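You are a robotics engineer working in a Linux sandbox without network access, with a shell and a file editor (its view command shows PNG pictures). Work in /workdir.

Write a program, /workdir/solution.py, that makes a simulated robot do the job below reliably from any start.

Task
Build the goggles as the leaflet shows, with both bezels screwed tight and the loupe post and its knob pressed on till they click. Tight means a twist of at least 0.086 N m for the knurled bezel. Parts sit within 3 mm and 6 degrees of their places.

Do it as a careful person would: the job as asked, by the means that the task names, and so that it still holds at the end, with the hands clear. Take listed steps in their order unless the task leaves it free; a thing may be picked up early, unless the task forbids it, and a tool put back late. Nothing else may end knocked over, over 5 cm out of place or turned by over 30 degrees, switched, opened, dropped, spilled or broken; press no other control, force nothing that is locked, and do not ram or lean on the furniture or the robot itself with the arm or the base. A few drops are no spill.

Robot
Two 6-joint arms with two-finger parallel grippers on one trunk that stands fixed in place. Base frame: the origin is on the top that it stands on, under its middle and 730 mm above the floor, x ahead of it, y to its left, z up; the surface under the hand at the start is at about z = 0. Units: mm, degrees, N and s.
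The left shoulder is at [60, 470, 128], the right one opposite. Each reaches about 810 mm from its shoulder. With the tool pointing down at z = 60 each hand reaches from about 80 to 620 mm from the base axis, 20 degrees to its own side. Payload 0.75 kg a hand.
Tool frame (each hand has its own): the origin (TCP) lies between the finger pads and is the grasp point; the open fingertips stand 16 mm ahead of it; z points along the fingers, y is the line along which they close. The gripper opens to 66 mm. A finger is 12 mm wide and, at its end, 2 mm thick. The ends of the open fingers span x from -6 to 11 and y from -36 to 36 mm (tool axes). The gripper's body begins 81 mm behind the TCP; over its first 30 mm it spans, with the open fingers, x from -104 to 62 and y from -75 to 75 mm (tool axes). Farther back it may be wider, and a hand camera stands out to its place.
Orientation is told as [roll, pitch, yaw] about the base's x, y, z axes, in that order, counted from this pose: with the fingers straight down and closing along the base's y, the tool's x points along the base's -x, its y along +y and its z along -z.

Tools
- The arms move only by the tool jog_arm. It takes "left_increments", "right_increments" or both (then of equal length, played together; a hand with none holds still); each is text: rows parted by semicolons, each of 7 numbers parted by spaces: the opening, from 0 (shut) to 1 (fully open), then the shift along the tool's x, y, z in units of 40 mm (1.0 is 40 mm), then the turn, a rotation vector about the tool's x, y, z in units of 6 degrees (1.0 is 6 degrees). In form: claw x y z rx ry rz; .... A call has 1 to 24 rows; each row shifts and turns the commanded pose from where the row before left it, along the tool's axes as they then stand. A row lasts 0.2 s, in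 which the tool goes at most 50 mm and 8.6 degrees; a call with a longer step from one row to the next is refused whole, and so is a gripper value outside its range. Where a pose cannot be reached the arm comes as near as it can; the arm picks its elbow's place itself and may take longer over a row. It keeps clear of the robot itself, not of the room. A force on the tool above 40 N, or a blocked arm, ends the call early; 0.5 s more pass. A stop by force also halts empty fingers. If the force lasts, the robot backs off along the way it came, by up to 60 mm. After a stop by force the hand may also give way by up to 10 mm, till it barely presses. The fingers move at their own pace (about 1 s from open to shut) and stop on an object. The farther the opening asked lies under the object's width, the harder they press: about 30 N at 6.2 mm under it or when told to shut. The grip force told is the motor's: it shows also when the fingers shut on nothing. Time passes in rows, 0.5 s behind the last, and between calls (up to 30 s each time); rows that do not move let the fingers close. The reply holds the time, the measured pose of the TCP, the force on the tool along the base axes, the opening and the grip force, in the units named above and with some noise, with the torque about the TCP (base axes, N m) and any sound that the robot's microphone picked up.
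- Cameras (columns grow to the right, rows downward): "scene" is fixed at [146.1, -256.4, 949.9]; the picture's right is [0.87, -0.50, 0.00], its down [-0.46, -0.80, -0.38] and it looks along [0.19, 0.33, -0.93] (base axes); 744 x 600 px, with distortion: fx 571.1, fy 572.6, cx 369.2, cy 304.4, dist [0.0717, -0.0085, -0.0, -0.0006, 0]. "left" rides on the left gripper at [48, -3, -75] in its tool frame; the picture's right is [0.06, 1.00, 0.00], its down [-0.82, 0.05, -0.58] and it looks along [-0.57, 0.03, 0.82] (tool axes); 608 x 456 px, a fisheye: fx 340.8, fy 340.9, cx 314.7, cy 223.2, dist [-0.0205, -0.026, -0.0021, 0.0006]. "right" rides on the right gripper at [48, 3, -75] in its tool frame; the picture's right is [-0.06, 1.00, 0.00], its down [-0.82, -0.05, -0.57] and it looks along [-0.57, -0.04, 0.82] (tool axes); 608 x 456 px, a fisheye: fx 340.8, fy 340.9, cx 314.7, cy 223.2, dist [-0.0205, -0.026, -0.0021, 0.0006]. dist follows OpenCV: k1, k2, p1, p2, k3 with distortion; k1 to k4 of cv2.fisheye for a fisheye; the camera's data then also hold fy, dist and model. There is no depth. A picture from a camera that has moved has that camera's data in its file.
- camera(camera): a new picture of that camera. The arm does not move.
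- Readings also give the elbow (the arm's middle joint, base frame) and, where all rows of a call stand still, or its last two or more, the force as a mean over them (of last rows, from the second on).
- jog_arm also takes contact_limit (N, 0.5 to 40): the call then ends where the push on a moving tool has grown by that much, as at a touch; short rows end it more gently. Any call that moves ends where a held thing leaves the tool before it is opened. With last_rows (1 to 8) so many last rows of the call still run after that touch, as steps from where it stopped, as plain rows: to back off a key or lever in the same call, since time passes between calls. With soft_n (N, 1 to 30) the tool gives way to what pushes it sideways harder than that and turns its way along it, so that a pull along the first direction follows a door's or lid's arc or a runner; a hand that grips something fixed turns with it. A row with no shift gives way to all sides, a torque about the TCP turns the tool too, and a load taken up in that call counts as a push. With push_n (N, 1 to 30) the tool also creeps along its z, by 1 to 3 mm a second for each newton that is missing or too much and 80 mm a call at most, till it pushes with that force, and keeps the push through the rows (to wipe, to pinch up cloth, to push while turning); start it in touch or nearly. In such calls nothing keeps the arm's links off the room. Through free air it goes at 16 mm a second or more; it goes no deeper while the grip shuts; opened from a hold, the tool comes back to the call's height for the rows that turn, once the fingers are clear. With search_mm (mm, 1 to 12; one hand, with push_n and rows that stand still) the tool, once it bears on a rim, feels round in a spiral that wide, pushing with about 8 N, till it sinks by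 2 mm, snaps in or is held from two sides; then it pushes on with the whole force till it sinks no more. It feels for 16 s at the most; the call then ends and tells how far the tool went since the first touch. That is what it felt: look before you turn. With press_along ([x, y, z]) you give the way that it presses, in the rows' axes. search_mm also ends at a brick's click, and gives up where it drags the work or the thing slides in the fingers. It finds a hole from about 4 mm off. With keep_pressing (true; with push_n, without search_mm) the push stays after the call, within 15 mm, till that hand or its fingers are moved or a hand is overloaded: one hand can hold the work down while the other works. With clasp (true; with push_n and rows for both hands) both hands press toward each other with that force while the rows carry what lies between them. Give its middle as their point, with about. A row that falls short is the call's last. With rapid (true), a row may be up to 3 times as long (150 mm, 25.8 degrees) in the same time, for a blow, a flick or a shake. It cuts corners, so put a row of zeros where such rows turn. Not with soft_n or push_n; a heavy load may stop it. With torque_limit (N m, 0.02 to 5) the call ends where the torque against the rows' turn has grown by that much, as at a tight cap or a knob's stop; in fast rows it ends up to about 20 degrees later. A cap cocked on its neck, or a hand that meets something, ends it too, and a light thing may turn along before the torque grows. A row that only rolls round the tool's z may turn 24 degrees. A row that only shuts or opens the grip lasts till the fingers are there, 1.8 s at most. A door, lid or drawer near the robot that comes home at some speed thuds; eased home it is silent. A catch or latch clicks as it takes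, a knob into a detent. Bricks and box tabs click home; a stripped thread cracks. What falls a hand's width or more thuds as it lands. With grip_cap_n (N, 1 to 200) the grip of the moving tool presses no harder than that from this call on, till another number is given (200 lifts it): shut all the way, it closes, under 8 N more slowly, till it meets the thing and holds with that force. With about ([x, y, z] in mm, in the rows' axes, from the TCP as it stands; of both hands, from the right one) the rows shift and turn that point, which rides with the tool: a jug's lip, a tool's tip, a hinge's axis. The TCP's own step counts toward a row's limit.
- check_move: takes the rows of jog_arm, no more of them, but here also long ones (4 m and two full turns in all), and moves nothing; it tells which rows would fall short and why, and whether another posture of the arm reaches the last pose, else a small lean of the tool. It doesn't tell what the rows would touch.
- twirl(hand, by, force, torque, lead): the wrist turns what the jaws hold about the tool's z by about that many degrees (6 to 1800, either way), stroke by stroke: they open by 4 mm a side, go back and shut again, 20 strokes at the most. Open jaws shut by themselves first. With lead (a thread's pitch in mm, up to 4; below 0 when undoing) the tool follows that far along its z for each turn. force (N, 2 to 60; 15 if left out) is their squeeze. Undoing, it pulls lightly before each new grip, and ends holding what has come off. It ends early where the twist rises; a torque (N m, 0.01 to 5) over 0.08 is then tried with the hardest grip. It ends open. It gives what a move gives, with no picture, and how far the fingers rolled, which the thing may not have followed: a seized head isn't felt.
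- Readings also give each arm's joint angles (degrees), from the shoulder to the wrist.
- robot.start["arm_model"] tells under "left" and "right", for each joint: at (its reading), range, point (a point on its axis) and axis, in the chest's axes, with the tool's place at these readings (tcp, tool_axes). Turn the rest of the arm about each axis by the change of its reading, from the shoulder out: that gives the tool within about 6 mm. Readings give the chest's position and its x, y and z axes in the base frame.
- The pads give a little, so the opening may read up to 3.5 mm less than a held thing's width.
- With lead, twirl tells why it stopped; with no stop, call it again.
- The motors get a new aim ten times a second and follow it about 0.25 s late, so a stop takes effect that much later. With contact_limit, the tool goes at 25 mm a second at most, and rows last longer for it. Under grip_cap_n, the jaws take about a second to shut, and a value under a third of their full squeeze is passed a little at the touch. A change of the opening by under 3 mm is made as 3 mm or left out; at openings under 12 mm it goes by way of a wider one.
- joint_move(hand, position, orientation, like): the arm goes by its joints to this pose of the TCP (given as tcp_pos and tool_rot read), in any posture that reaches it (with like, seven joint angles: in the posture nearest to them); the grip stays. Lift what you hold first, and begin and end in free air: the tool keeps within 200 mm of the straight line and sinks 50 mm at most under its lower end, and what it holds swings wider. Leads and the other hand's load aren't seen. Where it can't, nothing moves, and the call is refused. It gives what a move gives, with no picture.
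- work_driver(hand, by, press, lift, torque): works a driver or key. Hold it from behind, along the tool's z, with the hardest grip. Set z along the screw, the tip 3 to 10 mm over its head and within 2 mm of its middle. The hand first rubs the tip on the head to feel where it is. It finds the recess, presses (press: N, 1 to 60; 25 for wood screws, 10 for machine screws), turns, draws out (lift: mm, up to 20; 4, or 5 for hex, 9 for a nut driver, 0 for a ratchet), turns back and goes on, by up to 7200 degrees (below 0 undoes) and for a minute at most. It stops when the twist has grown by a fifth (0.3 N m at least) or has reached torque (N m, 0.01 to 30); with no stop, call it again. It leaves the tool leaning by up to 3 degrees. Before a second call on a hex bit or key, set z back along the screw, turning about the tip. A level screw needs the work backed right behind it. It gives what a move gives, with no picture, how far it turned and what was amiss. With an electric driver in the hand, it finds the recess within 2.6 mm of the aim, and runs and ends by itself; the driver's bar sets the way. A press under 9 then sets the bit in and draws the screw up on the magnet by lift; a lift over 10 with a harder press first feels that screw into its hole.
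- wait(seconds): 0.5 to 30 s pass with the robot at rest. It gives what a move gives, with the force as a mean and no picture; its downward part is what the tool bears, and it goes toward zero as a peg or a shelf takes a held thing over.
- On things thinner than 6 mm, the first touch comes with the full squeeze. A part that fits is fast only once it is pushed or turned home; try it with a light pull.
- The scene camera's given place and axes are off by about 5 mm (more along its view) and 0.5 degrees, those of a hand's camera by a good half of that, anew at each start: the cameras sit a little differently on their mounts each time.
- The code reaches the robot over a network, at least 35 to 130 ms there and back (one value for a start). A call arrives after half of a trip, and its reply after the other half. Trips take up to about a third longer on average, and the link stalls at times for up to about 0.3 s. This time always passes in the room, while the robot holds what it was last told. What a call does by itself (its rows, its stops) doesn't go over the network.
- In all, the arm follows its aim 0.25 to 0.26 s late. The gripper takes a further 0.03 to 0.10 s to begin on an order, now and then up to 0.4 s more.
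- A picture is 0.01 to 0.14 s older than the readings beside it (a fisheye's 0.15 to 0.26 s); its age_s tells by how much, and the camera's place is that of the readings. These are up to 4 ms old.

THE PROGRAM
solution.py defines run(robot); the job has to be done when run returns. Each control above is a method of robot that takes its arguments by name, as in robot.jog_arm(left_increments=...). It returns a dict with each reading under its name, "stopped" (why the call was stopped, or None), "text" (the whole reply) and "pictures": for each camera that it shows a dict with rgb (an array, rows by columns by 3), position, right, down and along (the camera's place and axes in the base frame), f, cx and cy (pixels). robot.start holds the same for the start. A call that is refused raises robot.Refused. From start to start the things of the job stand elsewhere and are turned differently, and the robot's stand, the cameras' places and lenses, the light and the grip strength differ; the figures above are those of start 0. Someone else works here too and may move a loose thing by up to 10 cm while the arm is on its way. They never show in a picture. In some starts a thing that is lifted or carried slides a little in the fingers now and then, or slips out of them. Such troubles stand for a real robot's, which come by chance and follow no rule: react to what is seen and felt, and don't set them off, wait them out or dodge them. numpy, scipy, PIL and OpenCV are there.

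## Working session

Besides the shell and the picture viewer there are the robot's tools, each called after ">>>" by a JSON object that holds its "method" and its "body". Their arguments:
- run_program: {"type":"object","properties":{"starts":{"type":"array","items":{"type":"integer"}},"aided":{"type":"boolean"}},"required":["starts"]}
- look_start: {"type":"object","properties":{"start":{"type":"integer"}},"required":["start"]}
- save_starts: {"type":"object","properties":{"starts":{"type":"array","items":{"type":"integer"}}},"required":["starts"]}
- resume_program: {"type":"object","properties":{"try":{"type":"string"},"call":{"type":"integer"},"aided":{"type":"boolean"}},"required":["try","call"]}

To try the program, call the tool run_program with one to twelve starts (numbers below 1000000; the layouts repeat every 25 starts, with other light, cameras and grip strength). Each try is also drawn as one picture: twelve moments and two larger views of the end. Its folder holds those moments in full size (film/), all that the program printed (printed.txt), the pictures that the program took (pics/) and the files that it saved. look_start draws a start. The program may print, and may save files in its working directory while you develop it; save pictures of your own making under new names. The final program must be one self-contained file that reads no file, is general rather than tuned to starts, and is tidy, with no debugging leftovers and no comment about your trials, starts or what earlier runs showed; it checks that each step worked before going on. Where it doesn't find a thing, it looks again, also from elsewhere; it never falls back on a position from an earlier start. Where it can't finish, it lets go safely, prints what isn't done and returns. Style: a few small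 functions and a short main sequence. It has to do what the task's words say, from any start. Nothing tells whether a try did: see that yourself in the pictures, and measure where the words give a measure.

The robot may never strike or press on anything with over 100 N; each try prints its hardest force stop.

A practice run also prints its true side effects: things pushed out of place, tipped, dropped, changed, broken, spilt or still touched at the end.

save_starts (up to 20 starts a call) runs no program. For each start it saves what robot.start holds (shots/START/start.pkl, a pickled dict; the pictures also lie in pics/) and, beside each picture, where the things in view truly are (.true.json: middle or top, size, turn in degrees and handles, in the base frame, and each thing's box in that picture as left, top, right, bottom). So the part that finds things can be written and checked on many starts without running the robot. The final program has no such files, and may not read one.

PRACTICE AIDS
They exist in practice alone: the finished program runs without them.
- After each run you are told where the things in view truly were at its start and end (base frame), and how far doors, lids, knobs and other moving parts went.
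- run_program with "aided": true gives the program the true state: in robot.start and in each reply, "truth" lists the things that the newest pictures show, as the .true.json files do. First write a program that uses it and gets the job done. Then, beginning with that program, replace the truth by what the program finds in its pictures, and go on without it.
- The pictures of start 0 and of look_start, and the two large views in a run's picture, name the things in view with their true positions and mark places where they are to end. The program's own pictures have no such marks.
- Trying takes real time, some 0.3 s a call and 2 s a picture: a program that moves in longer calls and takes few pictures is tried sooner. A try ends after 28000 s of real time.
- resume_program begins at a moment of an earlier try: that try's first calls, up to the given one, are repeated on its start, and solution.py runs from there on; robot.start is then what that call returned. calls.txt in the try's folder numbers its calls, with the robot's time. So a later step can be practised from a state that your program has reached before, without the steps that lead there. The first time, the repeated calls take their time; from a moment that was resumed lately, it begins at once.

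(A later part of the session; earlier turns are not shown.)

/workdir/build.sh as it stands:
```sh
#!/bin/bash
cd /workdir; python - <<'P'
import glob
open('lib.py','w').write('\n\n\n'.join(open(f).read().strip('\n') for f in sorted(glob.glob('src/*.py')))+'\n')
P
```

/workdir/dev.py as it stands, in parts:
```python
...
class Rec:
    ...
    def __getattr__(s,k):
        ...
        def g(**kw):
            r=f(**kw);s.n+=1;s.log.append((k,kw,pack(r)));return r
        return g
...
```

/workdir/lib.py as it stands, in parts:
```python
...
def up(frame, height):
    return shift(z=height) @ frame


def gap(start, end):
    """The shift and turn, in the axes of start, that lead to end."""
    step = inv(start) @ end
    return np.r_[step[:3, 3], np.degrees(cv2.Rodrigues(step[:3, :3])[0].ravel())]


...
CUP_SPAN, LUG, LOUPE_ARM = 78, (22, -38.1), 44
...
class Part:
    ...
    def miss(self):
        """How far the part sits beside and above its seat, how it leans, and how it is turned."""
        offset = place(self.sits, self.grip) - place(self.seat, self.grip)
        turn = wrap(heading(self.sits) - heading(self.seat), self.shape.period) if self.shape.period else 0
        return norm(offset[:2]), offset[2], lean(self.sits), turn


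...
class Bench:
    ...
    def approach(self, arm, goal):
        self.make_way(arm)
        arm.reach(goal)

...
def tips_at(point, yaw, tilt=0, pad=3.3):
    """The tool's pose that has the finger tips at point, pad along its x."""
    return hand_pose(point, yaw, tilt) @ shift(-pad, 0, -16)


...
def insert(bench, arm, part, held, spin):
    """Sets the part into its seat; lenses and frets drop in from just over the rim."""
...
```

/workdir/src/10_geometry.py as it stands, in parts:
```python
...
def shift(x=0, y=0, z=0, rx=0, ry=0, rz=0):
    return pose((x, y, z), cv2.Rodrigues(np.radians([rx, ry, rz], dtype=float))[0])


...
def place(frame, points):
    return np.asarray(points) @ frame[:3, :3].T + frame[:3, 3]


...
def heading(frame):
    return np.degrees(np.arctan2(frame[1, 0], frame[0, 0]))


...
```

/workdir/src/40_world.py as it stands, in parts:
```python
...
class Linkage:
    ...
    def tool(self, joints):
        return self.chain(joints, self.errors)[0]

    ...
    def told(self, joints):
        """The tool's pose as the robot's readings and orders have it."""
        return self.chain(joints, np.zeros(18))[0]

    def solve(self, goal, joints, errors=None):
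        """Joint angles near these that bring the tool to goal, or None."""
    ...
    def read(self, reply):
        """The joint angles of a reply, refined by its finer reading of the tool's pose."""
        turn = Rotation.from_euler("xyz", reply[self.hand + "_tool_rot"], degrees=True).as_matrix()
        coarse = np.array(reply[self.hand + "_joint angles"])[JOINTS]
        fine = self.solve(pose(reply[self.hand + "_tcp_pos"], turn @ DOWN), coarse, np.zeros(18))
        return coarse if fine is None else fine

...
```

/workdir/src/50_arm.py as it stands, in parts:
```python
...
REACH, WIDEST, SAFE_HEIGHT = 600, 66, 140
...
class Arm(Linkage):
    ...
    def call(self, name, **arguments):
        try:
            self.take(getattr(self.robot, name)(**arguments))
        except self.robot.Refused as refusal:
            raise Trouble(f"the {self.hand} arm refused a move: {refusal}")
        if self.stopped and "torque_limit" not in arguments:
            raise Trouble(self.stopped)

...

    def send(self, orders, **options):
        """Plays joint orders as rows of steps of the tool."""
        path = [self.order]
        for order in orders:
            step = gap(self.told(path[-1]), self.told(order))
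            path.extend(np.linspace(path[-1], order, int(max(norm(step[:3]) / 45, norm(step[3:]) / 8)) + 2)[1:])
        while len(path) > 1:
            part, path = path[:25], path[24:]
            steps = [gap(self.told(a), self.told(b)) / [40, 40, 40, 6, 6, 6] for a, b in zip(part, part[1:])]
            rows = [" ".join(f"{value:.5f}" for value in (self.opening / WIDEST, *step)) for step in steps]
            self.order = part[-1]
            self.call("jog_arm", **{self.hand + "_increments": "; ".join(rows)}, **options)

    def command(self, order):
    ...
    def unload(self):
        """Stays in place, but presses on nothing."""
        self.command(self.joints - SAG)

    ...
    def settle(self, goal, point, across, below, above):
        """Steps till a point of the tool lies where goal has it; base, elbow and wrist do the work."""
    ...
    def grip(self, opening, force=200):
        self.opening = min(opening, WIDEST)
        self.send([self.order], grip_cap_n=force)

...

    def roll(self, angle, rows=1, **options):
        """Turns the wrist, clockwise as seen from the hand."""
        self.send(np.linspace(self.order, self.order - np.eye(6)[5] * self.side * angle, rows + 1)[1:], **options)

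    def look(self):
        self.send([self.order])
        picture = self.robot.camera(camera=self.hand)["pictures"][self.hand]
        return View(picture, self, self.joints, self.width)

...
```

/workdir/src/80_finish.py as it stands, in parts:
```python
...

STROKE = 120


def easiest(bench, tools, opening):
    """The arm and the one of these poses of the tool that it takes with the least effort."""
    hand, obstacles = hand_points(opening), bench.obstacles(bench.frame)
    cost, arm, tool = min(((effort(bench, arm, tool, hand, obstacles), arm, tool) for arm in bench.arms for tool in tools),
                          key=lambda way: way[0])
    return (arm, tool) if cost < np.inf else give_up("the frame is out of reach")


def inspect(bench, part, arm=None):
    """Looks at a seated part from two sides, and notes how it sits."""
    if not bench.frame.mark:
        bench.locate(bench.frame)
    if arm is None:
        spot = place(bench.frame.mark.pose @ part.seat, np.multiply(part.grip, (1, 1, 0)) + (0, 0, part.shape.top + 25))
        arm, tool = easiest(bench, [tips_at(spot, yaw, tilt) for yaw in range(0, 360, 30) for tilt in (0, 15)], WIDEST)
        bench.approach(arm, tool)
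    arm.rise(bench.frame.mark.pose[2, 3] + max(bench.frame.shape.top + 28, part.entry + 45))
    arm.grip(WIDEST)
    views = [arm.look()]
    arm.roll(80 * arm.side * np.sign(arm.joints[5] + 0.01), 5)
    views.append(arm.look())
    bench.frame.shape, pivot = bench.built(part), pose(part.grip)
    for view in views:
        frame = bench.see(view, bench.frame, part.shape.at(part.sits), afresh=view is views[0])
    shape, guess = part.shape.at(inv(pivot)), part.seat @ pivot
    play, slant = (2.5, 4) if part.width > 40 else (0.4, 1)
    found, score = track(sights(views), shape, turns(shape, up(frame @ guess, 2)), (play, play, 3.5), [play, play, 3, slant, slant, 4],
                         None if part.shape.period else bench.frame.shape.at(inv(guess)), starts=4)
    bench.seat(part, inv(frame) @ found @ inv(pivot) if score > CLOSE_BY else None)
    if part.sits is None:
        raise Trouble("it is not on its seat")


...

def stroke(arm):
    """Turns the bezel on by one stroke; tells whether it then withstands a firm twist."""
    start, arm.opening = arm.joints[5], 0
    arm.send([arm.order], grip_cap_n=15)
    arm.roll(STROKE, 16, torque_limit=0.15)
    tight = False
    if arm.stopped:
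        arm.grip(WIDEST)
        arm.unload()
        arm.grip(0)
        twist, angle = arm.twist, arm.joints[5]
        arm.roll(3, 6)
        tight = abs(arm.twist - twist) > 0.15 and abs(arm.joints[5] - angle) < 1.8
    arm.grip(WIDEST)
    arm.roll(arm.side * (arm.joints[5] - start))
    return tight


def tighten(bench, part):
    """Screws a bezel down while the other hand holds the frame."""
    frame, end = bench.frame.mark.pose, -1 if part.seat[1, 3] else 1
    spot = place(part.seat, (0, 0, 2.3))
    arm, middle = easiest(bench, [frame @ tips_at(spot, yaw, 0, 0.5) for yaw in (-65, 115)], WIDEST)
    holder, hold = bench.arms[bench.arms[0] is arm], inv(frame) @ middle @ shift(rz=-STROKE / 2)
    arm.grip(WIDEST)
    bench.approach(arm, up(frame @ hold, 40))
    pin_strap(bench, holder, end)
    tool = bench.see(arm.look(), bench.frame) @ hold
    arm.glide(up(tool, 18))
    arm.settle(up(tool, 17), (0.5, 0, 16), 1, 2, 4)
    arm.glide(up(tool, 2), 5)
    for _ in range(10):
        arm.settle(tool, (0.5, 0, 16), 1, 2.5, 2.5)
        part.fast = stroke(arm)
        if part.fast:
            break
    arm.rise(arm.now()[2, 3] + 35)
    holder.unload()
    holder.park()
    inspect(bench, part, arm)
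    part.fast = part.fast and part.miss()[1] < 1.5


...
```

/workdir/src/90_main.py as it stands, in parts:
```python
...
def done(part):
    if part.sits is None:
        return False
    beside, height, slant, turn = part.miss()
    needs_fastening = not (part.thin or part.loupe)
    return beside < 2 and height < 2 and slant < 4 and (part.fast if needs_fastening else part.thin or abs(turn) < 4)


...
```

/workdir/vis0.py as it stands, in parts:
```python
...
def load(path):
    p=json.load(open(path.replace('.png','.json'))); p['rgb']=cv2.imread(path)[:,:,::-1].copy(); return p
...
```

```bash
cd /workdir; cat runs/029_start2/log.txt | sed 's/  */ /g;s/\[ /[/g' | head -230
```

```text
50 survey frame [332 10 9] green l [356 -167 19] orange [423 219 19] cog fre [421 -112 19] cross f [358 264 19] left be [283 225 9] right b [246 -208 9] loupe p [447 -37 9] large l [445 36 9] small l [493 -95 9] knob [491 -180 9]
50 [1.43 0.46 -0.66 -3.84 -2.46 3.95] [0.25 -0.01 0.01 -2.06 -0.11 -2.01]
50 == 0 green lens t=179
50 plan green lens ('right', 'tilt 14', 'yaws 46 60') 0s
50 plan green lens ('right', 'tilt 14', 'yaws 46 60') 0s
56 see green lens 0.74 moved [-1.12 -0.15 0.3 -0.06 -0.02 -0.47] own [-0.05 -0.13 0.43 0.37 0.7 ]
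59 settle 2 [0.01 0.88 -0.77] ang [0.14 -0.34 0.22] F 0.1
61 see green lens 0.71 moved [-0.07 0.06 0.06 0.06 0.03 0.49] own [-0.09 -0.27 0.31 0.54 0.3 ]
68 settle 7 [-0.67 0.52 0.06] ang [0.36 -1.42 0.69] F 1.3
72 inhand 0.76 w 46.2 [-2.31 0.52 1.33 -0.8 -0.01 -0.02] at [4.99 -0.05 14.54]
77 inhand 0.74 w 46.2 [0. 0.07 -0.29 0.32 0.3 -0.01] at [5.02 -0.01 14.83]
77 see frame 0.67 moved [-0.28 -0.12 -0.04 0.02 0.05 0.48] own [0.08 0.03 -0.69 0.22 0.42]
78 settle 0 [-0.63 0.39 0.45] ang [-0.33 0.18 0.21] F 0.2
80 inhand 0.75 w 46.2 [-0.19 -0.19 0.33 -0.27 0.33 -0.03] at [5.19 0. 14.44]
80 see frame 0.65 moved [0.01 0.09 -0.08 0.02 0.03 0.03] own [0.02 0.1 -0.53 0.21 0.16]
94 settle 14 [0.52 0.09 1.21] ang [-0.31 -0.39 0.19] F 4.0
103 see frame 0.66 moved [-0.35 -0.19 0.23 0.01 -0.13 -0.48] own [0.11 0.07 -0.08 0.27 -0.29]
103 see frame 0.72 moved [0.03 -0.33 -0.09 -0.03 -0.04 -0.03] own [-0.01 -0.35 -0.57 -0.1 -0.4 ]
103 INSPECT green lens 0.77 [0.46 -0.7 1.66 0. ] [0.35 0.3 -0.7 1.29 -1.05]
103 DONE green lens
103 == 1 orange lens t=295
103 plan orange lens ('left', 'tilt 0', 'yaws -35 -60') 0s
103 plan orange lens ('left', 'tilt 0', 'yaws -35 -60') 0s
110 see orange lens 0.86 moved [0.72 0.06 0.23 -0.06 -0.01 0.23] own [-0.11 0.14 0.21 -0.39 -0.49]
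111 settle 0 [-0.33 -0.21 1.57] ang [-0.14 0.07 0.33] F 2.5
113 see orange lens 0.87 moved [0.16 -0.17 0.04 -0.03 -0.03 -1.45] own [-0.09 0.15 0.15 -0.51 -0.55]
117 settle 4 [-0.53 0.44 0.84] ang [0.07 -0.38 -1.69] F 2.1
121 inhand 0.84 w 45.8 [0.39 -0.14 -0.62 -0.87 -1.2 -0.01] at [2.63 0.06 16.89]
123 ! left stopped in row 5 (left hand): the held thing left the tool; the commanded pose is now the measured one None []
124 TROUBLE lib.Trouble: stopped in row 5 (left hand): the held thing left the tool; the commanded pose is now the measured one
130 LOCATE orange lens
181 found [398.5 166.72 9. ] 0.09 6
181 plan orange lens ('left', 'tilt 0', 'yaws -35 -60') 0s
181 plan orange lens ('left', 'tilt 0', 'yaws -35 -60') 0s
186 see orange lens 0.86 moved [1.27 -0.16 0.11 -0.09 0.04 -0.45] own [-0.03 0.08 0.18 -0.44 -0.49]
187 settle 0 [0.73 -0.4 2.76] ang [0.01 -0.39 -0.08] F 1.7
189 see orange lens 0.86 moved [0.17 -0.19 0.04 -0.03 -0.03 -1.45] own [0.06 -0.01 0.02 -0.52 -0.51]
195 settle 6 [-0.9 0.1 -0.2] ang [-0.02 -0.53 -1.61] F 2.4
199 inhand 0.84 w 46.1 [-1. -2.65 -0.72 -0.63 -1. 0. ] at [2.72 0.05 16.21]
204 inhand 0.81 w 46.1 [0.03 -0.02 -0.18 -0.52 -0.8 -0.01] at [2.69 0.05 16.39]
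204 see frame 0.67 moved [0.47 -0.25 -0.11 -0.09 -0.01 -0.24] own [-0.02 -0.04 -0.22 -0.53 0.03]
206 settle 1 [0.05 0.4 -1.24] ang [0.02 0.19 -0.07] F 0.6
208 inhand 0.81 w 46.1 [-0.03 0.02 0.11 0.14 0.19 -0.02] at [2.73 0.05 16.28]
208 see frame 0.67 moved [0.08 -0.1 -0.04 -0.09 -0.04 -0.02] own [0.18 -0.2 -0.34 -0.66 -0.32]
208 settle 0 [0.3 -0.11 0.9 ] ang [-0.06 0.35 -0.16] F 0.0
217 see frame 0.72 moved [-0.34 0.51 0.11 0.12 0.03 0.11] own [0.01 -0.02 0.02 -0.36 -0.14]
217 see frame 0.67 moved [0.12 0.02 0.11 0.03 -0.01 0.09] own [0.07 -0.04 0.49 0.1 -0.07]
217 INSPECT orange lens 0.83 [0.24 0.08 1.18 0. ] [-0.15 -0.2 0.08 -0.32 1.14]
217 DONE orange lens
217 == 2 cog fret t=504
217 plan cog fret ('right', 'tilt 14', 'yaws 60 60') 0s
217 plan cog fret ('right', 'tilt 14', 'yaws 60 60') 0s
224 see cog fret 0.69 moved [-0.3 0.82 0.1 0.02 -0.02 0.15] own [-0.06 0.02 0.5 0.05 0.12]
226 settle 1 [0.86 -0.4 -0.79] ang [-0.01 0.33 0.16] F 2.1
228 see cog fret 0.68 moved [-0.3 0.04 0.13 -0. 0.03 -0.03] own [-0.43 0.15 0.81 -0. 0.48]
238 settle 10 [0.03 0.25 0.57] ang [0.17 -0.21 0.18] F 0.4
242 inhand 0.56 w 46.1 [1.24 -0.01 1.5 -0.19 0.44 2.93] at [4.52 0.09 15.75]
247 inhand 0.67 w 46.1 [-0.25 0.05 0.23 0.08 0.31 1.26] at [4.7 0.08 15.46]
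247 see frame 0.61 moved [-0.93 0.26 0.08 0.13 0.04 0.18] own [0.03 -0.01 0.48 0.43 0.05]
254 settle 6 [-0.54 0.37 2.77] ang [-0.17 -0.15 -0.01] F -2.3
256 inhand 0.68 w 46.1 [0.07 -0.03 -0.09 -0.01 -0.09 0.04] at [4.65 0.07 15.57]
256 see frame 0.63 moved [0.09 0.06 -0.06 0.04 -0.01 0.03] own [0.19 0.05 -0.37 0.23 -0.03]
261 settle 5 [0.32 -0.02 0.71] ang [-0.15 -0.29 0.04] F -0.4
270 see frame 0.7 moved [-0.29 -0.18 -0.1 -0.1 0.07 -0.27] own [-0.11 0.04 0.09 0.14 0.44]
270 see frame 0.71 moved [0.3 -0.17 0.04 -0.03 -0.04 0.15] own [0.79 -0.48 0.97 -0.72 -0.51]
270 INSPECT cog fret 0.74 [0.41 0.16 1.69 0.1 ] [0.4 0.07 0.16 1.69 -0.12]
270 DONE cog fret
270 == 3 cross fret t=580
270 plan cross fret ('left', 'tilt 0', 'yaws -48 -48') 1s
270 plan cross fret ('left', 'tilt 0', 'yaws -48 -48') 1s
277 see cross fret 0.82 moved [1.14 -1.01 0.06 -0.07 -0.01 -0.09] own [-0.09 0.11 0.68 -0.12 -0.18]
279 settle 1 [0.76 -0.15 0.45] ang [0.06 -0.04 0.01] F 2.0
281 see cross fret 0.78 moved [0.19 -0.01 0.1 0. 0.01 0.03] own [0.16 0.06 0.51 0.05 0.17]
285 settle 4 [-0.08 0.72 0.54] ang [-0.22 -1.01 -0.01] F 1.1
289 inhand 0.73 w 46.4 [0.02 0.53 0.96 0.62 0.34 0.14] at [2.91 -0.05 15.38]
294 inhand 0.73 w 46.4 [0.38 -0.2 -0.83 -0.28 -0.61 0.02] at [2.54 0.1 16.22]
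294 see frame 0.64 moved [0.59 -0.5 -0.05 -0.02 0.05 -0.15] own [-0.14 -0.1 0.22 -0.17 0.65]
296 settle 1 [-0.47 0.55 -1.29] ang [-0.21 0.24 0.07] F -0.1
298 inhand 0.75 w 46.4 [-0.15 0.05 0.21 0.47 0.24 0.05] at [2.67 0.02 16.01]
298 see frame 0.66 moved [-0.13 0.02 0.01 -0. 0.08 0.04] own [-0.18 -0.14 0.22 -0.1 0.77]
299 settle 1 [-0.17 -0.13 1.15] ang [-0.23 0.49 0.07] F 0.8
308 see frame 0.75 moved [0.06 0.27 0.03 0.06 -0.06 0.29] own [-0.3 -0.1 0.53 0.2 1.15]
308 see frame 0.7 moved [-0.06 0.17 -0.09 0.07 -0.01 -0.16] own [-0.13 0.38 -0.48 0.86 -0.1 ]
308 INSPECT cross fret 0.79 [0.23 1.14 0.81 -0.2 ] [-0.11 0.21 1.14 0.77 0.26]
308 DONE cross fret
308 == 4 left bezel t=644
308 plan left bezel ('left', 'tilt 0', 'yaws -49 -48') 0s
308 plan left bezel ('left', 'tilt 0', 'yaws -49 -48') 0s
314 see left bezel 0.73 moved [1.48 -1.44 0.38 0.07 -0.05 1.45] own [-0.07 0.09 0.45 -0.27 0.01]
316 settle 1 [0.38 0.7 1.22] ang [0.03 -0.13 0.13] F 1.9
318 see left bezel 0.73 moved [-0.03 -0.35 0.04 -0.01 -0.01 0.45] own [-0.07 -0.28 0.17 -0.1 -0.02]
321 settle 2 [-0.18 0.03 0.72] ang [-0.05 -0.07 0.22] F 1.9
325 inhand 0.67 w 57.9 [0.34 -0.29 0.08 -0.38 0.08 0. ] at [-0.2 0.05 16.46]
330 inhand 0.71 w 57.9 [-0.13 0.08 0.22 0.21 0.24 0. ] at [-0.06 0.01 16.24]
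330 see frame 0.64 moved [0.32 -0.38 -0.19 -0.04 -0.07 -0.23] own [0.06 0.06 -0.6 0.27 -0.03]
331 settle 0 [-0.46 0.04 0.9 ] ang [0.13 0.15 -0.14] F 1.0
333 inhand 0.72 w 57.9 [-0.02 0.03 0.04 0.13 0.06 -0. ] at [-0.03 0.02 16.2 ]
333 see frame 0.6 moved [0.16 0.12 -0.09 0.07 -0. -0.01] own [0.24 0.42 -0.39 0.36 -0.09]
340 settle 7 [-0.17 -0.03 -1.16] ang [0.16 0.24 -0.2 ] F -0.6
341 push 3 went [0.85 -0.07 -6.59] F 12.3
342 push 3 went [-0.01 -0.01 0.02] F 7.5
351 see frame 0.63 moved [0.31 0.13 0.13 -0.13 -0. -0.15] own [0.06 -0.13 -0.49 -0.06 -0.02]
351 see frame 0.7 moved [-0.14 -0.03 -0.11 0.06 0.02 0.08] own [-0.31 0.16 -0.6 0.52 0.27]
351 INSPECT left bezel 0.69 [0.19 4.01 0.64 0. ] [0. -0.19 4.01 0.05 0.64]
363 settle 4 [0.42 1.12 4.8 ] ang [4.23 -2.88 -1.53] F 0.9
364 push 7 went [0.84 -0.19 -7.76] F 7.2
366 see frame 0.63 moved [0.4 0.2 0.19 -0.08 -0.03 -0.06] own [0.01 -0.01 -0.18 -0.07 -0.04]
367 settle 0 [0.03 -0.06 -0.51] ang [0.2 0.08 -0.13] F 1.8
369 settle 1 [0.65 -0.2 0.42] ang [-0.15 0.09 -0.17] F 1.8
371 roll 120 went -119.81 Mz -0.06 0.01 w 58.4 F 0.4
373 stroke False
378 settle 5 [0.04 -0.67 -0.38] ang [-0.38 0.08 0.34] F -0.4
380 roll 120 went -119.75 Mz -0.03 0.02 w 58.4 F 1.1
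382 stroke False
386 settle 4 [0.85 -0.11 0.1 ] ang [-0.46 0.17 -0.07] F 0.5
388 roll 120 went -119.34 Mz -0.03 0.05 w 57.4 F 0.4
390 stroke False
392 settle 2 [0.12 0.07 -0.25] ang [-0.62 0.36 0.53] F -0.1
394 roll 120 went -119.27 Mz 0.03 0.08 w 58.6 F 0.6
396 stroke False
396 settle 0 [0.11 -0.59 0.07] ang [-0.45 0.28 1.02] F -0.5
398 roll 120 went -119.58 Mz -0.01 0.01 w 58.4 F -0.3
400 stroke False
402 settle 2 [0.03 0.03 -0.73] ang [-0.56 0.28 1.14] F -1.0
404 roll 120 went -119.17 Mz 0.01 0.08 w 58.2 F -0.5
406 stroke False
406 settle 0 [-0.61 0.11 -0.67] ang [-0.71 0.47 1.63] F 0.4
408 ! left stopped in row 3 (left hand): the torque grew by the amount asked; the commanded pose is now the measured one None []
408 roll 120 went -17.27 Mz -0.03 -0.21 w 57.4 F 0.9
412 roll 3 went -1.34 Mz -0.01 0.24 w 57.3 F -0.1
414 stroke True
424 see frame 0.65 moved [0.21 0.06 -0.13 -0.07 0. -0.29] own [0.02 -0.37 -0.72 -0.78 0.04]
424 see frame 0.66 moved [-0.16 0.31 -0.14 -0.06 -0. 0.07] own [-0.13 -0.4 -0.65 -0.45 -0.01]
424 INSPECT left bezel 0.69 [0.22 1.43 0.41 0. ] [0.09 0.21 1.43 -0.32 -0.25]
424 DONE left bezel
424 == 5 right bezel t=1178
424 plan right bezel ('right', 'tilt 0', 'yaws 59 59') 0s
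424 plan right bezel ('right', 'tilt 0', 'yaws 59 59') 0s
431 see right bezel 0.74 moved [-0.02 0.72 0.08 0.06 -0.03 1.63] own [-0.14 -0.14 0.6 0.36 -0.32]
433 settle 1 [0.02 0.64 1.07] ang [0.15 -0.08 -0.31] F 0.9
435 see right bezel 0.71 moved [0.08 -0.03 0.07 0.02 -0.02 1.12] own [-0.19 -0.28 0.32 0.18 -0.19]
438 settle 2 [-0.35 -0.49 -0.05] ang [0.08 -0.13 -0.08] F 1.1
442 inhand 0.65 w 57.3 [-0.3 -0.06 -0.14 -0.01 0.05 -0. ] at [0.14 0.14 15.99]
447 inhand 0.57 w 57.3 [-0.01 -0.15 0.4 -0.09 -0.11 0. ] at [0.27 0.07 15.59]
447 see frame 0.65 moved [-1. 0.84 0.15 0.19 0.02 0.21] own [0.03 0.13 -0.7 0.27 0.09]
454 settle 6 [0.21 -0.68 -0.18] ang [0.02 0.38 0. ] F -1.3
456 inhand 0.61 w 57.3 [-0.03 -0.05 -0.03 -0.27 0.02 0.01] at [0.33 0.07 15.62]
456 see frame 0.61 moved [0.09 -0.07 -0.16 0.04 -0.02 0. ] own [0.24 0.19 -0.69 0.21 -0.18]
485 settle 29 [-0.44 0.22 0.59] ang [0.06 -0.13 -0.15] F -3.5
486 push 3 went [2.43 3.14 -3.31] F 5.1
487 push 3 went [0.09 0.11 -0.5 ] F 3.4
494 inhand 0.57 w 57.3 [-0.11 -0.24 -0.24 -5.03 3.15 0.01] at [0.6 0.05 15.86]
494 see frame 0.64 moved [-0.08 0.33 0.18 -0.11 0.02 -0.05] own [0.01 0.04 -0.54 -0.01 0.11]
497 settle 2 [0.31 -0.26 0.45] ang [0. 0.18 0.17] F -1.7
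499 inhand 0.61 w 57.3 [-0.05 -0.03 0.1 -0.03 0.19 0.01] at [0.64 0.07 15.75]
499 see frame 0.63 moved [0.03 -0.02 -0.12 -0.02 -0.02 0.02] own [0.13 -0.18 -0.46 -0.06 -0.14]
503 settle 4 [0.06 0.05 -0.58] ang [-0.13 -0.1 -0.24] F -0.1
504 push 3 went [-0.11 -0.22 -7.01] F 5.5
505 push 3 went [-0. 0. 0.] F 3.4
515 see frame 0.63 moved [0.16 -0.12 0.19 0.01 -0.01 0.02] own [0.06 0.01 -0.32 -0.1 -0.1 ]
515 see frame 0.64 moved [-0.06 -0.05 -0.05 -0.02 0.06 -0.09] own [-0.29 -0.07 -0.29 -0.03 0.53]
515 INSPECT right bezel 0.7 [0.2 3.8 0.14 0. ] [-0.05 0.19 3.8 0.04 -0.13]
521 TROUBLE lib.Trouble: the right arm cannot get near there
537 see frame 0.61 moved [0.04 0.09 -0.03 0.05 -0.05 0.05] own [0.05 0.05 -0.56 0.02 0.01]
537 see frame 0.64 moved [0.01 0.01 -0.11 -0.01 0.06 -0. ] own [-0.29 0.01 -0.51 0.03 0.46]
537 INSPECT right bezel 0.73 [0.09 3.94 0.35 0. ] [-0.07 0.06 3.94 0.08 -0.34]
543 TROUBLE lib.Trouble: the right arm cannot get near there
560 see frame 0.6 moved [-0.02 0.13 0.16 -0.01 -0.07 0.01] own [0.07 0.03 -0.42 -0.05 -0.08]
560 see frame 0.66 moved [-0.07 -0.13 -0.11 -0.01 0.06 -0.02] own [-0.36 -0.18 -0.6 -0.01 0.54]
560 INSPECT right bezel 0.68 [0.06 4.02 0.31 0. ] [-0.04 0.04 4.02 -0.26 -0.18]
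566 TROUBLE lib.Trouble: the right arm cannot get near there
582 see frame 0.62 moved [-0.3 -0.02 -0.06 0.01 -0.04 -0.05] own [0.11 0.15 -1.28 -0.01 0.03]
582 see frame 0.62 moved [0.26 0.12 -0.15 0.03 -0. 0.02] own [0.18 0.15 -0.51 0.21 -0.03]
582 INSPECT right bezel 0.7 [0.35 3.39 0.43 0. ] [-0.23 0.26 3.39 0.36 0.23]
588 TROUBLE lib.Trouble: the right arm cannot get near there
604 see frame 0.61 moved [0.07 0.33 0.27 -0.02 -0.01 0.08] own [0.11 0.07 -0.57 0. -0.1 ]
604 see frame 0.64 moved [-0.02 -0.04 -0.1 -0. 0.07 -0.04] own [-0.33 -0.04 -0.49 0.04 0.56]
604 INSPECT right bezel 0.71 [0.11 3.88 0.18 0. ] [-0.04 0.11 3.88 0.02 -0.18]
610 TROUBLE lib.Trouble: the right arm cannot get near there
626 see frame 0.61 moved [0.34 0.21 0.14 0. -0.07 -0.02] own [0.06 0.04 -0.43 -0.03 -0.06]
626 see frame 0.64 moved [-0.28 -0.17 -0.09 0. 0.06 -0.03] own [-0.62 -0.11 -0.62 0.12 0.5 ]
626 INSPECT right bezel 0.64 [0.18 4.43 0.65 0. ] [-0.09 -0.15 4.43 -0.65 0.08]
632 TROUBLE lib.Trouble: the right arm cannot get near there
638 FAILED right bezel
640 END t=1529
```

```bash
cd /workdir; sed -n '1,4p;48,110p;360,385p' runs/029_start2/calls.txt | cut -c1-110; grep -E "==|END|PINCH|INSPECT|roll 3|TROUBLE|push" runs/029_start0/log.txt | sed 's/  */ /g;s/\[ /[/g' | head -40
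```

```text
1 1.7 s joint_move
2 2.9 s joint_move
3 3.7 s jog_arm
4 3.7 s camera
48 45.7 s joint_move
49 46.4 s jog_arm
50 46.5 s camera
51 77.4 s jog_arm
52 79.0 s joint_move
53 80.6 s joint_move
54 81.8 s jog_arm
55 82.5 s jog_arm
56 82.5 s camera
57 83.7 s jog_arm
58 84.5 s jog_arm
59 85.3 s jog_arm
60 86.0 s jog_arm
61 86.1 s camera
62 87.0 s jog_arm
63 87.8 s jog_arm
64 88.6 s jog_arm
65 89.3 s jog_arm
66 90.1 s jog_arm
67 90.8 s jog_arm
68 91.6 s jog_arm
69 93.1 s jog_arm
70 94.6 s jog_arm
71 95.4 s jog_arm
72 95.4 s camera
73 96.3 s jog_arm
74 99.5 s jog_arm
75 100.3 s jog_arm
76 101.0 s jog_arm
77 101.1 s camera
78 102.2 s jog_arm
79 103.0 s jog_arm
80 103.0 s camera
81 104.1 s jog_arm
82 104.8 s jog_arm
83 105.6 s jog_arm
84 106.3 s jog_arm
85 107.1 s jog_arm
86 107.8 s jog_arm
87 108.6 s jog_arm
88 109.3 s jog_arm
89 110.1 s jog_arm
90 110.9 s jog_arm
91 111.6 s jog_arm
92 112.4 s jog_arm
93 113.1 s jog_arm
94 113.9 s jog_arm
95 114.6 s joint_move
96 115.6 s jog_arm
97 117.0 s jog_arm
98 117.9 s jog_arm
99 118.7 s jog_arm
100 118.7 s camera
101 121.3 s jog_arm
102 122.1 s jog_arm
103 122.1 s camera
104 124.0 s jog_arm
105 125.2 s jog_arm
106 127.6 s joint_move
107 129.4 s joint_move
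108 130.5 s jog_arm
109 131.3 s jog_arm
110 131.3 s camera
360 382.3 s jog_arm
361 383.1 s jog_arm
362 383.8 s jog_arm
363 384.6 s jog_arm
364 386.8 s jog_arm
365 387.5 s jog_arm
366 387.6 s camera
367 388.8 s jog_arm
368 389.9 s jog_arm
369 390.7 s jog_arm
370 392.1 s jog_arm
371 395.9 s jog_arm
372 396.9 s jog_arm
373 400.4 s jog_arm
374 401.2 s jog_arm
375 402.0 s jog_arm
376 402.7 s jog_arm
377 403.5 s jog_arm
378 404.2 s jog_arm
379 405.4 s jog_arm
380 409.1 s jog_arm
381 409.9 s jog_arm
382 413.5 s jog_arm
383 414.3 s jog_arm
384 415.0 s jog_arm
385 415.9 s jog_arm
50 == 0 green lens t=179
90 INSPECT green lens 0.81 [0.34 -0.46 1.07 0. ] [-0.32 -0.1 -0.46 1.04 -0.26]
90 == 1 orange lens t=270
137 INSPECT orange lens 0.81 [0.19 0.13 0.19 0. ] [0.13 0.14 0.13 0.18 0.04]
137 == 2 cog fret t=342
188 INSPECT cog fret 0.76 [0.47 -0.54 2.03 -0.22] [-0.2 0.42 -0.54 2. -0.37]
188 == 3 cross fret t=438
225 INSPECT cross fret 0.79 [0.3 0.91 0.14 -0.36] [-0.15 -0.26 0.91 -0.13 0.04]
225 == 4 left bezel t=507
271 push 3 went [-0.01 -0.02 -7.3 ] F 11.9
272 push 3 went [-0.1 0. -0. ] F 9.0
281 INSPECT left bezel 0.7 [0.32 4.38 0.28 0. ] [-0.24 0.21 4.38 0.28 -0.07]
294 push 7 went [2.67 1.45 -8.64] F 9.5
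334 roll 3 went -1.05 Mz -0.01 0.27 w 57.2 F 0.4
346 INSPECT left bezel 0.65 [0.51 1.62 0.32 0. ] [-0.32 0.4 1.62 -0.21 -0.24]
355 INSPECT left bezel 0.68 [0.43 1.36 0.87 0. ] [-0.25 0.36 1.36 -0.19 -0.85]
368 push 7 went [2.44 1.68 -6.78] F 9.2
379 roll 3 went -0.73 Mz 0.01 0.3 w 57.8 F 0.7
391 INSPECT left bezel 0.69 [0.42 1.34 0.47 0. ] [-0.26 0.33 1.34 -0.44 -0.17]
391 == 5 right bezel t=1165
426 push 3 went [0.6 0.68 -7.13] F 7.8
427 push 3 went [0. 0. 0.1] F 3.8
437 INSPECT right bezel 0.65 [0.19 3.61 0.52 0. ] [-0.11 0.15 3.61 -0.34 -0.4 ]
443 TROUBLE lib.Trouble: the right arm cannot get near there
458 INSPECT right bezel 0.69 [0.25 4.43 0.65 0. ] [-0.12 0.21 4.43 -0.65 -0.02]
463 TROUBLE lib.Trouble: the right arm cannot get near there
479 INSPECT right bezel 0.7 [0.21 4.47 0.85 0. ] [-0.09 0.19 4.47 -0.84 -0.16]
484 TROUBLE lib.Trouble: the right arm cannot get near there
499 INSPECT right bezel 0.68 [0.26 4.31 0.62 0. ] [-0.13 0.23 4.31 -0.61 -0.1 ]
504 TROUBLE lib.Trouble: the right arm cannot get near there
520 INSPECT right bezel 0.69 [0.31 4.47 0.74 0. ] [-0.23 0.21 4.47 -0.73 -0.07]
525 TROUBLE lib.Trouble: the right arm cannot get near there
540 INSPECT right bezel 0.69 [0.21 4.44 0.65 0. ] [-0.08 0.2 4.44 -0.64 0.13]
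545 TROUBLE lib.Trouble: the right arm cannot get near there
554 END t=1412
```

```bash
cd /workdir; cat > mv.py <<'E'
from dev import *
d=sys.argv[1];a,b=int(sys.argv[2]),int(sys.argv[3]);n=int(d.split('start')[1])
M=pickle.load(open('runs/%s/moves.pkl'%d,'rb'));off=int(sys.argv[4]) if len(sys.argv)>4 else 0
B,_=pickle.load(open(sorted(glob.glob('runs/%s/state*.pkl'%d))[-1],'rb'));A={x.hand:x for x in B.arms};last={}
for i in range(a-1,b+1):
    k,kw,r=M[i-1-off]
    if k=='camera': continue
    h=kw.get('hand') or ('left' if 'left_increments' in kw else 'right');x=A[h];j=x.read(r);p=place(x.tool(j),(3,0,16))
    if h in last:
        rows=np.array([[float(v) for v in row.split()] for row in kw[h+'_increments'].split(';')]) if k=='jog_arm' else np.zeros((1,7))
        T=x.told(last[h][0]);dj=x.solve(T@shift(*rows.sum(0)[1:]*[40,40,40,6,6,6]),last[h][0],np.zeros(18))-last[h][0]
        print(i,h[0],k[:3],len(rows),'cmd',dj[:5],'dj',(j-last[h][0])[:5],'tip',np.round(p,1),'F',r[h+'_contact_force'][2],'M',r[h+'_moment'][2],{a:b for a,b in kw.items() if a in('push_n','torque_limit')} or '')
    last[h]=j,p
E
python mv.py 029_start2 453 487 | sed 's/  */ /g;s/\[ /[/g'
```

```text
453 r jog 1 cmd [-0.07 0. -0.06 -0. -0.13] dj [0.02 -0.04 0.03 -0.11 -0.09] tip [329.2 8. 52.3] F -1.4 M 0.04 
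454 r jog 1 cmd [-0.05 -0. -0.04 -0. -0.11] dj [-0.12 0.08 -0.19 -0. 0.11] tip [330.4 7.7 52.5] F -1.3 M 0.03 
455 r jog 1 cmd [0. 0. 0. 0. 0.] dj [-0.03 -0.09 0.11 -0.01 -0.12] tip [330.7 7.6 52.8] F -1.6 M -0.01 
457 r jog 1 cmd [0.05 -0. 0.23 0. -0.35] dj [-0. -0. -0.05 -0.01 -0.14] tip [331.2 8.3 53.1] F -1.3 M -0.01 
458 r jog 1 cmd [0.06 -0. 0.26 0. -0.25] dj [-0.02 -0.07 0.07 0.08 -0.41] tip [331.7 9.5 53.3] F 0.0 M -0.01 
459 r jog 1 cmd [0.05 -0. 0.28 0. -0.03] dj [0.03 -0.13 1.01 -0.09 -0.67] tip [330.9 8. 49.3] F -0.8 M 0.0 
460 r jog 1 cmd [0.05 -0. -0.1 0. 0.09] dj [-0. -0.07 0.09 0. -0.02] tip [330.8 7.8 49.5] F -1.7 M 0.01 
461 r jog 1 cmd [0.05 -0. -0.08 0. 0.03] dj [-0.04 0.07 -0.43 -0. 0.35] tip [331.4 7.9 51. ] F -3.1 M -0.02 
462 r jog 1 cmd [0.08 -0. 0.06 0. -0.05] dj [0.04 -0.05 -0.04 -0.01 -0.01] tip [331.2 8.4 51.7] F -2.6 M 0.02 
463 r jog 1 cmd [0.06 -0. 0.13 0. -0.08] dj [0. -0.01 -0.04 -0. 0.05] tip [331.2 8.4 52. ] F -1.6 M -0.05 
464 r jog 1 cmd [0.06 -0. 0.16 0. -0.11] dj [0.12 -0.01 -0.07 -0. 0.07] tip [330.2 9. 52.4] F -0.8 M -0.01 
465 r jog 1 cmd [-0.03 -0. 0.2 -0. -0.15] dj [0.02 -0.09 0.13 -0.01 -0.14] tip [330.1 9.1 52.6] F -1.8 M 0.01 
466 r jog 1 cmd [-0.04 -0. 0.22 -0. -0.16] dj [0.03 -0.01 0.03 -0.01 -0.23] tip [330.2 9.9 52.5] F -1.5 M 0.03 
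467 r jog 1 cmd [-0.06 -0. 0.2 -0. -0.01] dj [0. 0. -0.02 0.09 -0.09] tip [330.1 10.4 52.6] F 0.1 M -0.01 
468 r jog 1 cmd [-0.08 -0. 0.21 -0. 0.05] dj [-0.05 -0.04 0.34 0.12 -0.01] tip [329.4 9.1 51.2] F -1.8 M -0.05 
469 r jog 1 cmd [-0.08 -0. 0.08 -0. -0.05] dj [-0.02 0.06 0.11 0.02 0.14] tip [329. 8.2 50.1] F 0.8 M 0.01 
470 r jog 1 cmd [-0.07 -0. -0.03 -0. -0.13] dj [-0.15 0.03 -0.09 0. 0.06] tip [330.3 7.5 50.3] F -0.1 M 0.01 
471 r jog 1 cmd [0.03 -0. -0.01 0. -0.13] dj [0.01 -0.06 0.66 -0.11 -0.8 ] tip [330.6 7.5 47.4] F -0.8 M -0.02 
472 r jog 1 cmd [0.05 -0. -0.29 0. 0.22] dj [-0.01 -0.11 0.06 -0. 0.06] tip [330.5 7.2 48.2] F -3.1 M -0.01 
473 r jog 1 cmd [0.06 -0. -0.21 0. 0.07] dj [0. 0.12 -0.53 -0. 0.41] tip [330.8 7.8 49.8] F -3.3 M -0.01 
474 r jog 1 cmd [0.06 -0. -0.06 0. 0.01] dj [0.01 -0.04 -0.1 -0.01 0.04] tip [331. 8.1 50.7] F -2.8 M 0.0 
475 r jog 1 cmd [0.05 -0. 0.03 0. -0.03] dj [-0. -0.08 0.05 -0. 0.02] tip [330.9 7.9 51.2] F -2.8 M -0.03 
476 r jog 1 cmd [0.05 -0. 0.08 0. -0.12] dj [-0.02 -0.04 0.05 0. -0.01] tip [331. 7.7 51.3] F -1.7 M 0.0 
477 r jog 1 cmd [0.07 -0. 0.09 0. -0.16] dj [0.15 -0.04 -0.12 -0.01 -0.04] tip [330.1 9.1 52.3] F -1.9 M 0.0 
478 r jog 1 cmd [-0.04 -0. 0.19 -0. -0.13] dj [0. 0.02 -0.07 0. 0.06] tip [330.1 9.2 52.5] F -0.8 M 0.02 
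479 r jog 1 cmd [-0.04 -0. 0.21 -0. -0.14] dj [-0. 0.03 -0.08 -0. 0.05] tip [330.2 9.3 52.6] F -1.0 M 0.02 
480 r jog 1 cmd [-0.04 -0. 0.22 -0. -0.12] dj [0.01 0. 0.42 0. -0.43] tip [330. 9.1 50.4] F -0.4 M -0.02 
481 r jog 1 cmd [-0.04 -0. -0. -0. 0.08] dj [0.01 -0.05 0.41 0.01 -0.25] tip [329.5 8.5 48.8] F -1.1 M 0.01 
482 r jog 1 cmd [-0.05 -0. -0.15 -0. 0.11] dj [-0. -0. -0.01 -0. 0.02] tip [329.5 8.5 48.9] F -1.4 M 0.01 
483 r jog 1 cmd [-0.05 -0. -0.14 -0. 0.1 ] dj [-0.01 -0.05 0.06 0. -0.01] tip [329.5 8.2 49.1] F -1.4 M -0.02 
484 r jog 1 cmd [-0.05 -0. -0.12 -0. 0.05] dj [-0. -0.01 -0.02 -0. 0.03] tip [329.5 8.2 49.3] F -1.7 M -0.02 
485 r jog 1 cmd [-0.05 -0. -0.11 -0. 0.02] dj [-0.02 0.09 -0.49 -0. 0.4 ] tip [329.9 8.6 51. ] F -3.5 M -0.03 
486 r jog 8 cmd [0. 0. 0. 0. 0.] dj [-0.04 -0.03 0.71 -0.07 -1.98] tip [332.5 12.1 47.7] F 5.1 M 0.0 {'push_n': 3}
487 r jog 8 cmd [0. 0. 0. 0. 0.] dj [-0. -0.04 0.17 -0.01 -0.23] tip [332.6 12.2 47.2] F 3.4 M -0.01 {'push_n': 3}
```

```bash
cd /workdir; python - <<'E'
s=open('src/50_arm.py').read()
s=s.replace('''            steps = [gap(self.told(a), self.told(b)) / [40, 40, 40, 6, 6, 6] for a, b in zip(part, part[1:])]
            rows = [" ".join(f"{value:.5f}" for value in (self.opening / WIDEST, *step)) for step in steps]
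            self.order = part[-1]
            self.call("jog_arm", **{self.hand + "_increments": "; ".join(rows)}, **options)
''','''            self.order = part[-1]
            self.jog([gap(self.told(a), self.told(b)) for a, b in zip(part, part[1:])], **options)
''')
s=s.replace('''    def send(self''','''    def jog(self, steps, **options):
        rows = [" ".join(f"{value:.5f}" for value in (self.opening / WIDEST, *step / [40, 40, 40, 6, 6, 6])) for step in steps]
        self.call("jog_arm", **{self.hand + "_increments": "; ".join(rows)}, **options)

    def send(self''')
a=s.index('    def roll(');b=s.index('    def look(')
s=s[:a]+'''    def roll(self, angle, pace=22, **options):
        """Sets the grip and then turns the wrist, clockwise as seen from the hand, by pace a row."""
        count = int(abs(angle) / pace) + 1
        self.order = self.order - np.eye(6)[5] * self.side * angle
        self.jog(np.outer([0] + [angle / count] * count, np.eye(6)[5]), **options)

'''+s[b:]
open('src/50_arm.py','w').write(s)
s=open('src/80_finish.py').read()
s=s.replace('STROKE = 120','STROKE = 200')
s=s.replace('def easiest(bench, tools, opening):','def easiest(bench, tools, opening, arms=None):').replace('for arm in bench.arms for tool in tools','for arm in arms or bench.arms for tool in tools')
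s=s.replace("arm.roll(80 * arm.side * np.sign(arm.joints[5] + 0.01), 5)","arm.roll(80 * arm.side * np.sign(arm.joints[5] + 0.01))")
a=s.index('def stroke(');b=s.index('    arm.grip(WIDEST)\n    bench.approach(arm, up(frame @ hold')
s=s[:a]+'''def stroke(arm):
    """Turns the bezel on by one stroke; tells whether it then withstands a firm twist."""
    start, arm.opening, tight = arm.joints[5], 0, False
    arm.roll(STROKE, 12, torque_limit=0.15, grip_cap_n=10)
    if arm.stopped:
        arm.grip(WIDEST)
        arm.unload()
        arm.grip(0)
        twist, angle = arm.twist, arm.joints[5]
        arm.roll(3, 0.7)
        tight = abs(arm.twist - twist) > 0.15 and abs(arm.joints[5] - angle) < 1.9
    arm.opening = WIDEST
    arm.roll(0 if tight else arm.side * (arm.joints[5] - start), grip_cap_n=200)
    return tight


def tighten(bench, part):
    """Screws a bezel down while the other hand holds the frame."""
    frame, spot = bench.frame.mark.pose, place(part.seat, (0, 0, 2.5))
    end = -1 if spot[1] > CUP_SPAN / 2 else 1
    arm, holder = bench.arms[::-end]
    bearing = arm.bearing(place(frame, spot))
    hold = tips_at(spot, bearing - heading(frame) + STROKE / 2, 0, 0.5)
'''+s[b:]
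s=s.replace('def easiest(bench, tools, opening, arms=None):','def easiest(bench, tools, opening):').replace('for arm in arms or bench.arms for tool in tools','for arm in bench.arms for tool in tools')
s=s.replace("for _ in range(10):\n        arm.settle(tool, (0.5, 0, 16), 1, 2.5, 2.5)","for _ in range(7):\n        arm.settle(tool, (0.5, 0, 16), 1, 2, 3)")
s=s.replace("part.miss()[1] < 1.5","part.miss()[1] < 2.5")
open('src/80_finish.py','w').write(s)
s=open('src/90_main.py').read()
s=s.replace("height < 2 ","height < 2.5 ")
open('src/90_main.py','w').write(s)
s=open('dev.py').read()
s=s.replace("r=f(**kw);s.n+=1;","t=time.time();r=f(**kw);r['real']=time.time()-t;s.n+=1;")
open('dev.py','w').write(s)
E
cat > solution.py <<'E'
import sys; sys.path.insert(0,'/workdir')
import devrun
def run(robot): devrun.run(robot,first=5)
E
./build.sh
```

```text
(no output)
```

>>> {"method": "run_program", "body": {"starts": [1,13]}}

```text
start 1: the program ran to its end; ended at 421 s after 360 calls; force stops 0; side effects: none; picture: runs/030_start1/film.png
truly, at the start (base frame, mm): goggle frame middle [325.0, 50.0, 27.0], turned -90.0 degrees; green lens middle [350.0, -165.0, 21.0], turned -90.0 degrees; orange lens middle [415.0, 220.0, 21.0], turned -90.0 degrees; copper cog fret middle [415.0, -110.0, 21.0], turned -90.0 degrees; silver cross fret middle [350.0, 265.0, 21.0], turned -90.0 degrees; large loupe middle [436.0, 65.0, 15.0], turned -70.0 degrees; small loupe middle [444.0, 292.0, 15.0], turned 11.0 degrees; knurled bezel middle [77.0, 150.0, 6.0], turned -73.0 degrees; knurled bezel middle [259.0, -207.0, 15.0], turned 50.0 degrees; loupe post middle [440.0, -35.0, 40.0], turned -90.0 degrees; copper knob middle [211.0, -118.0, 17.0],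 turned -135.0 degrees; beige project board middle [370.0, 50.0, 10.0], turned -90.0 degrees; goggles leaflet middle [642.0, 69.0, 133.0], turned -90.0 degrees
truly, at the end (base frame, mm): goggle frame middle [325.0, 50.0, 27.0], turned -86.0 degrees; green lens middle [350.0, -165.0, 21.0], turned -90.0 degrees; orange lens middle [415.0, 220.0, 21.0], turned -90.0 degrees; copper cog fret middle [415.0, -110.0, 21.0], turned -90.0 degrees; silver cross fret middle [350.0, 265.0, 21.0], turned -90.0 degrees; large loupe middle [339.0, -3.0, 59.0], turned -60.0 degrees; small loupe middle [444.0, 292.0, 15.0], turned 11.0 degrees; knurled bezel middle [77.0, 150.0, 6.0], turned -73.0 degrees; knurled bezel middle [328.0, 11.0, 43.0], turned 52.0 degrees; loupe post middle [352.0, -26.0, 54.0], turned -78.0 degrees; copper knob middle [211.0, -118.0, 17.0], turned -135.0 degrees
Not done: green lens, orange lens, cog fret, cross fret, left bezel, large loupe, small loupe, knob

start 13: the program ran to its end; ended at 940 s after 859 calls; force stops 0; side effects: none; picture: runs/030_start13/film.png
truly, at the start (base frame, mm): goggle frame middle [325.0, 50.0, 27.0], turned -90.0 degrees; green lens middle [350.0, -165.0, 21.0], turned -90.0 degrees; orange lens middle [415.0, 220.0, 21.0], turned -90.0 degrees; copper cog fret middle [415.0, -110.0, 21.0], turned -90.0 degrees; silver cross fret middle [350.0, 265.0, 21.0], turned -90.0 degrees; large loupe middle [436.0, 65.0, 15.0], turned -70.0 degrees; small loupe middle [497.0, -133.0, 15.0], turned -8.0 degrees; knurled bezel middle [218.0, 236.0, 15.0], turned 1.0 degrees; knurled bezel middle [197.0, -129.0, 13.0], turned -68.0 degrees; loupe post middle [440.0, -35.0, 40.0], turned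 -90.0 degrees; copper knob middle [500.0, 169.0, 17.0], turned -144.0 degrees; beige project board middle [370.0, 50.0, 10.0], turned -90.0 degrees; goggles leaflet middle [640.0, 50.0, 133.0], turned -90.0 degrees
truly, at the end (base frame, mm): goggle frame middle [323.0, 50.0, 27.0], turned -91.0 degrees; green lens middle [350.0, -165.0, 21.0], turned -90.0 degrees; orange lens middle [415.0, 220.0, 21.0], turned -90.0 degrees; copper cog fret middle [415.0, -110.0, 21.0], turned -90.0 degrees; silver cross fret middle [350.0, 265.0, 21.0], turned -90.0 degrees; large loupe middle [332.0, -4.0, 56.0], turned -61.0 degrees; small loupe middle [362.0, -10.0, 68.0], turned -135.0 degrees; knurled bezel middle [218.0, 236.0, 15.0], turned 1.0 degrees; knurled bezel middle [323.0, 11.0, 43.0], turned -163.0 degrees; loupe post middle [344.0, -27.0, 54.0], turned -85.0 degrees; copper knob middle [503.0, 162.0, 17.0], turned -138.0 degrees
loupe post: it does not go in
knob: the left hand meets something
knob: the left hand meets something
knob: the left arm cannot reach there
knob: the left hand meets something
knob: the left hand meets something
knob: the left hand meets something
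Not done: green lens, orange lens, cog fret, cross fret, left bezel, knob
```

```bash
cd /workdir; cat > lg.sh <<'E'
#!/bin/bash
# lg.sh run [from] [to] [grep]
awk -v a=${2:-0} -v b=${3:-99999} '$1>=a && $1<=b' /workdir/runs/$1*/log.txt | grep -E "${4:-.}" | sed 's/  */ /g;s/\[ /[/g;s/ \]/]/g;s/; the commanded pose is now the measured one//'
E
./lg.sh 030_start1/ | grep -v "see frame"; python - <<'E'
import pickle
M=pickle.load(open('/workdir/runs/030_start1/moves.pkl','rb'))
print(' '.join('%d:%.0f'%(i+1,r['real']) for i,(k,kw,r) in enumerate(M) if r['real']>3))
print(sum(r['real'] for k,kw,r in M),sum(r['real'] for k,kw,r in M if k=='camera'))
E
```

```text
51:21 64:5 65:3 69:5 88:6 89:8 111:4 114:3 116:3 117:4 122:4 123:14 124:8 126:14 127:10 131:17 132:10 134:13 137:5 138:5 139:3 140:4 142:5 143:3 193:5 194:8 214:4 232:5 233:9 234:7 235:7 236:7 237:7 238:8 239:5 270:4 273:3 274:4 290:6 291:8 292:8 293:8 294:8 295:8 296:9 297:8 298:3
784.2768366336823 94.12840938568115awk: fatal: cannot open file `/workdir/runs/030_start1/*/log.txt' for reading: No such file or directory
```

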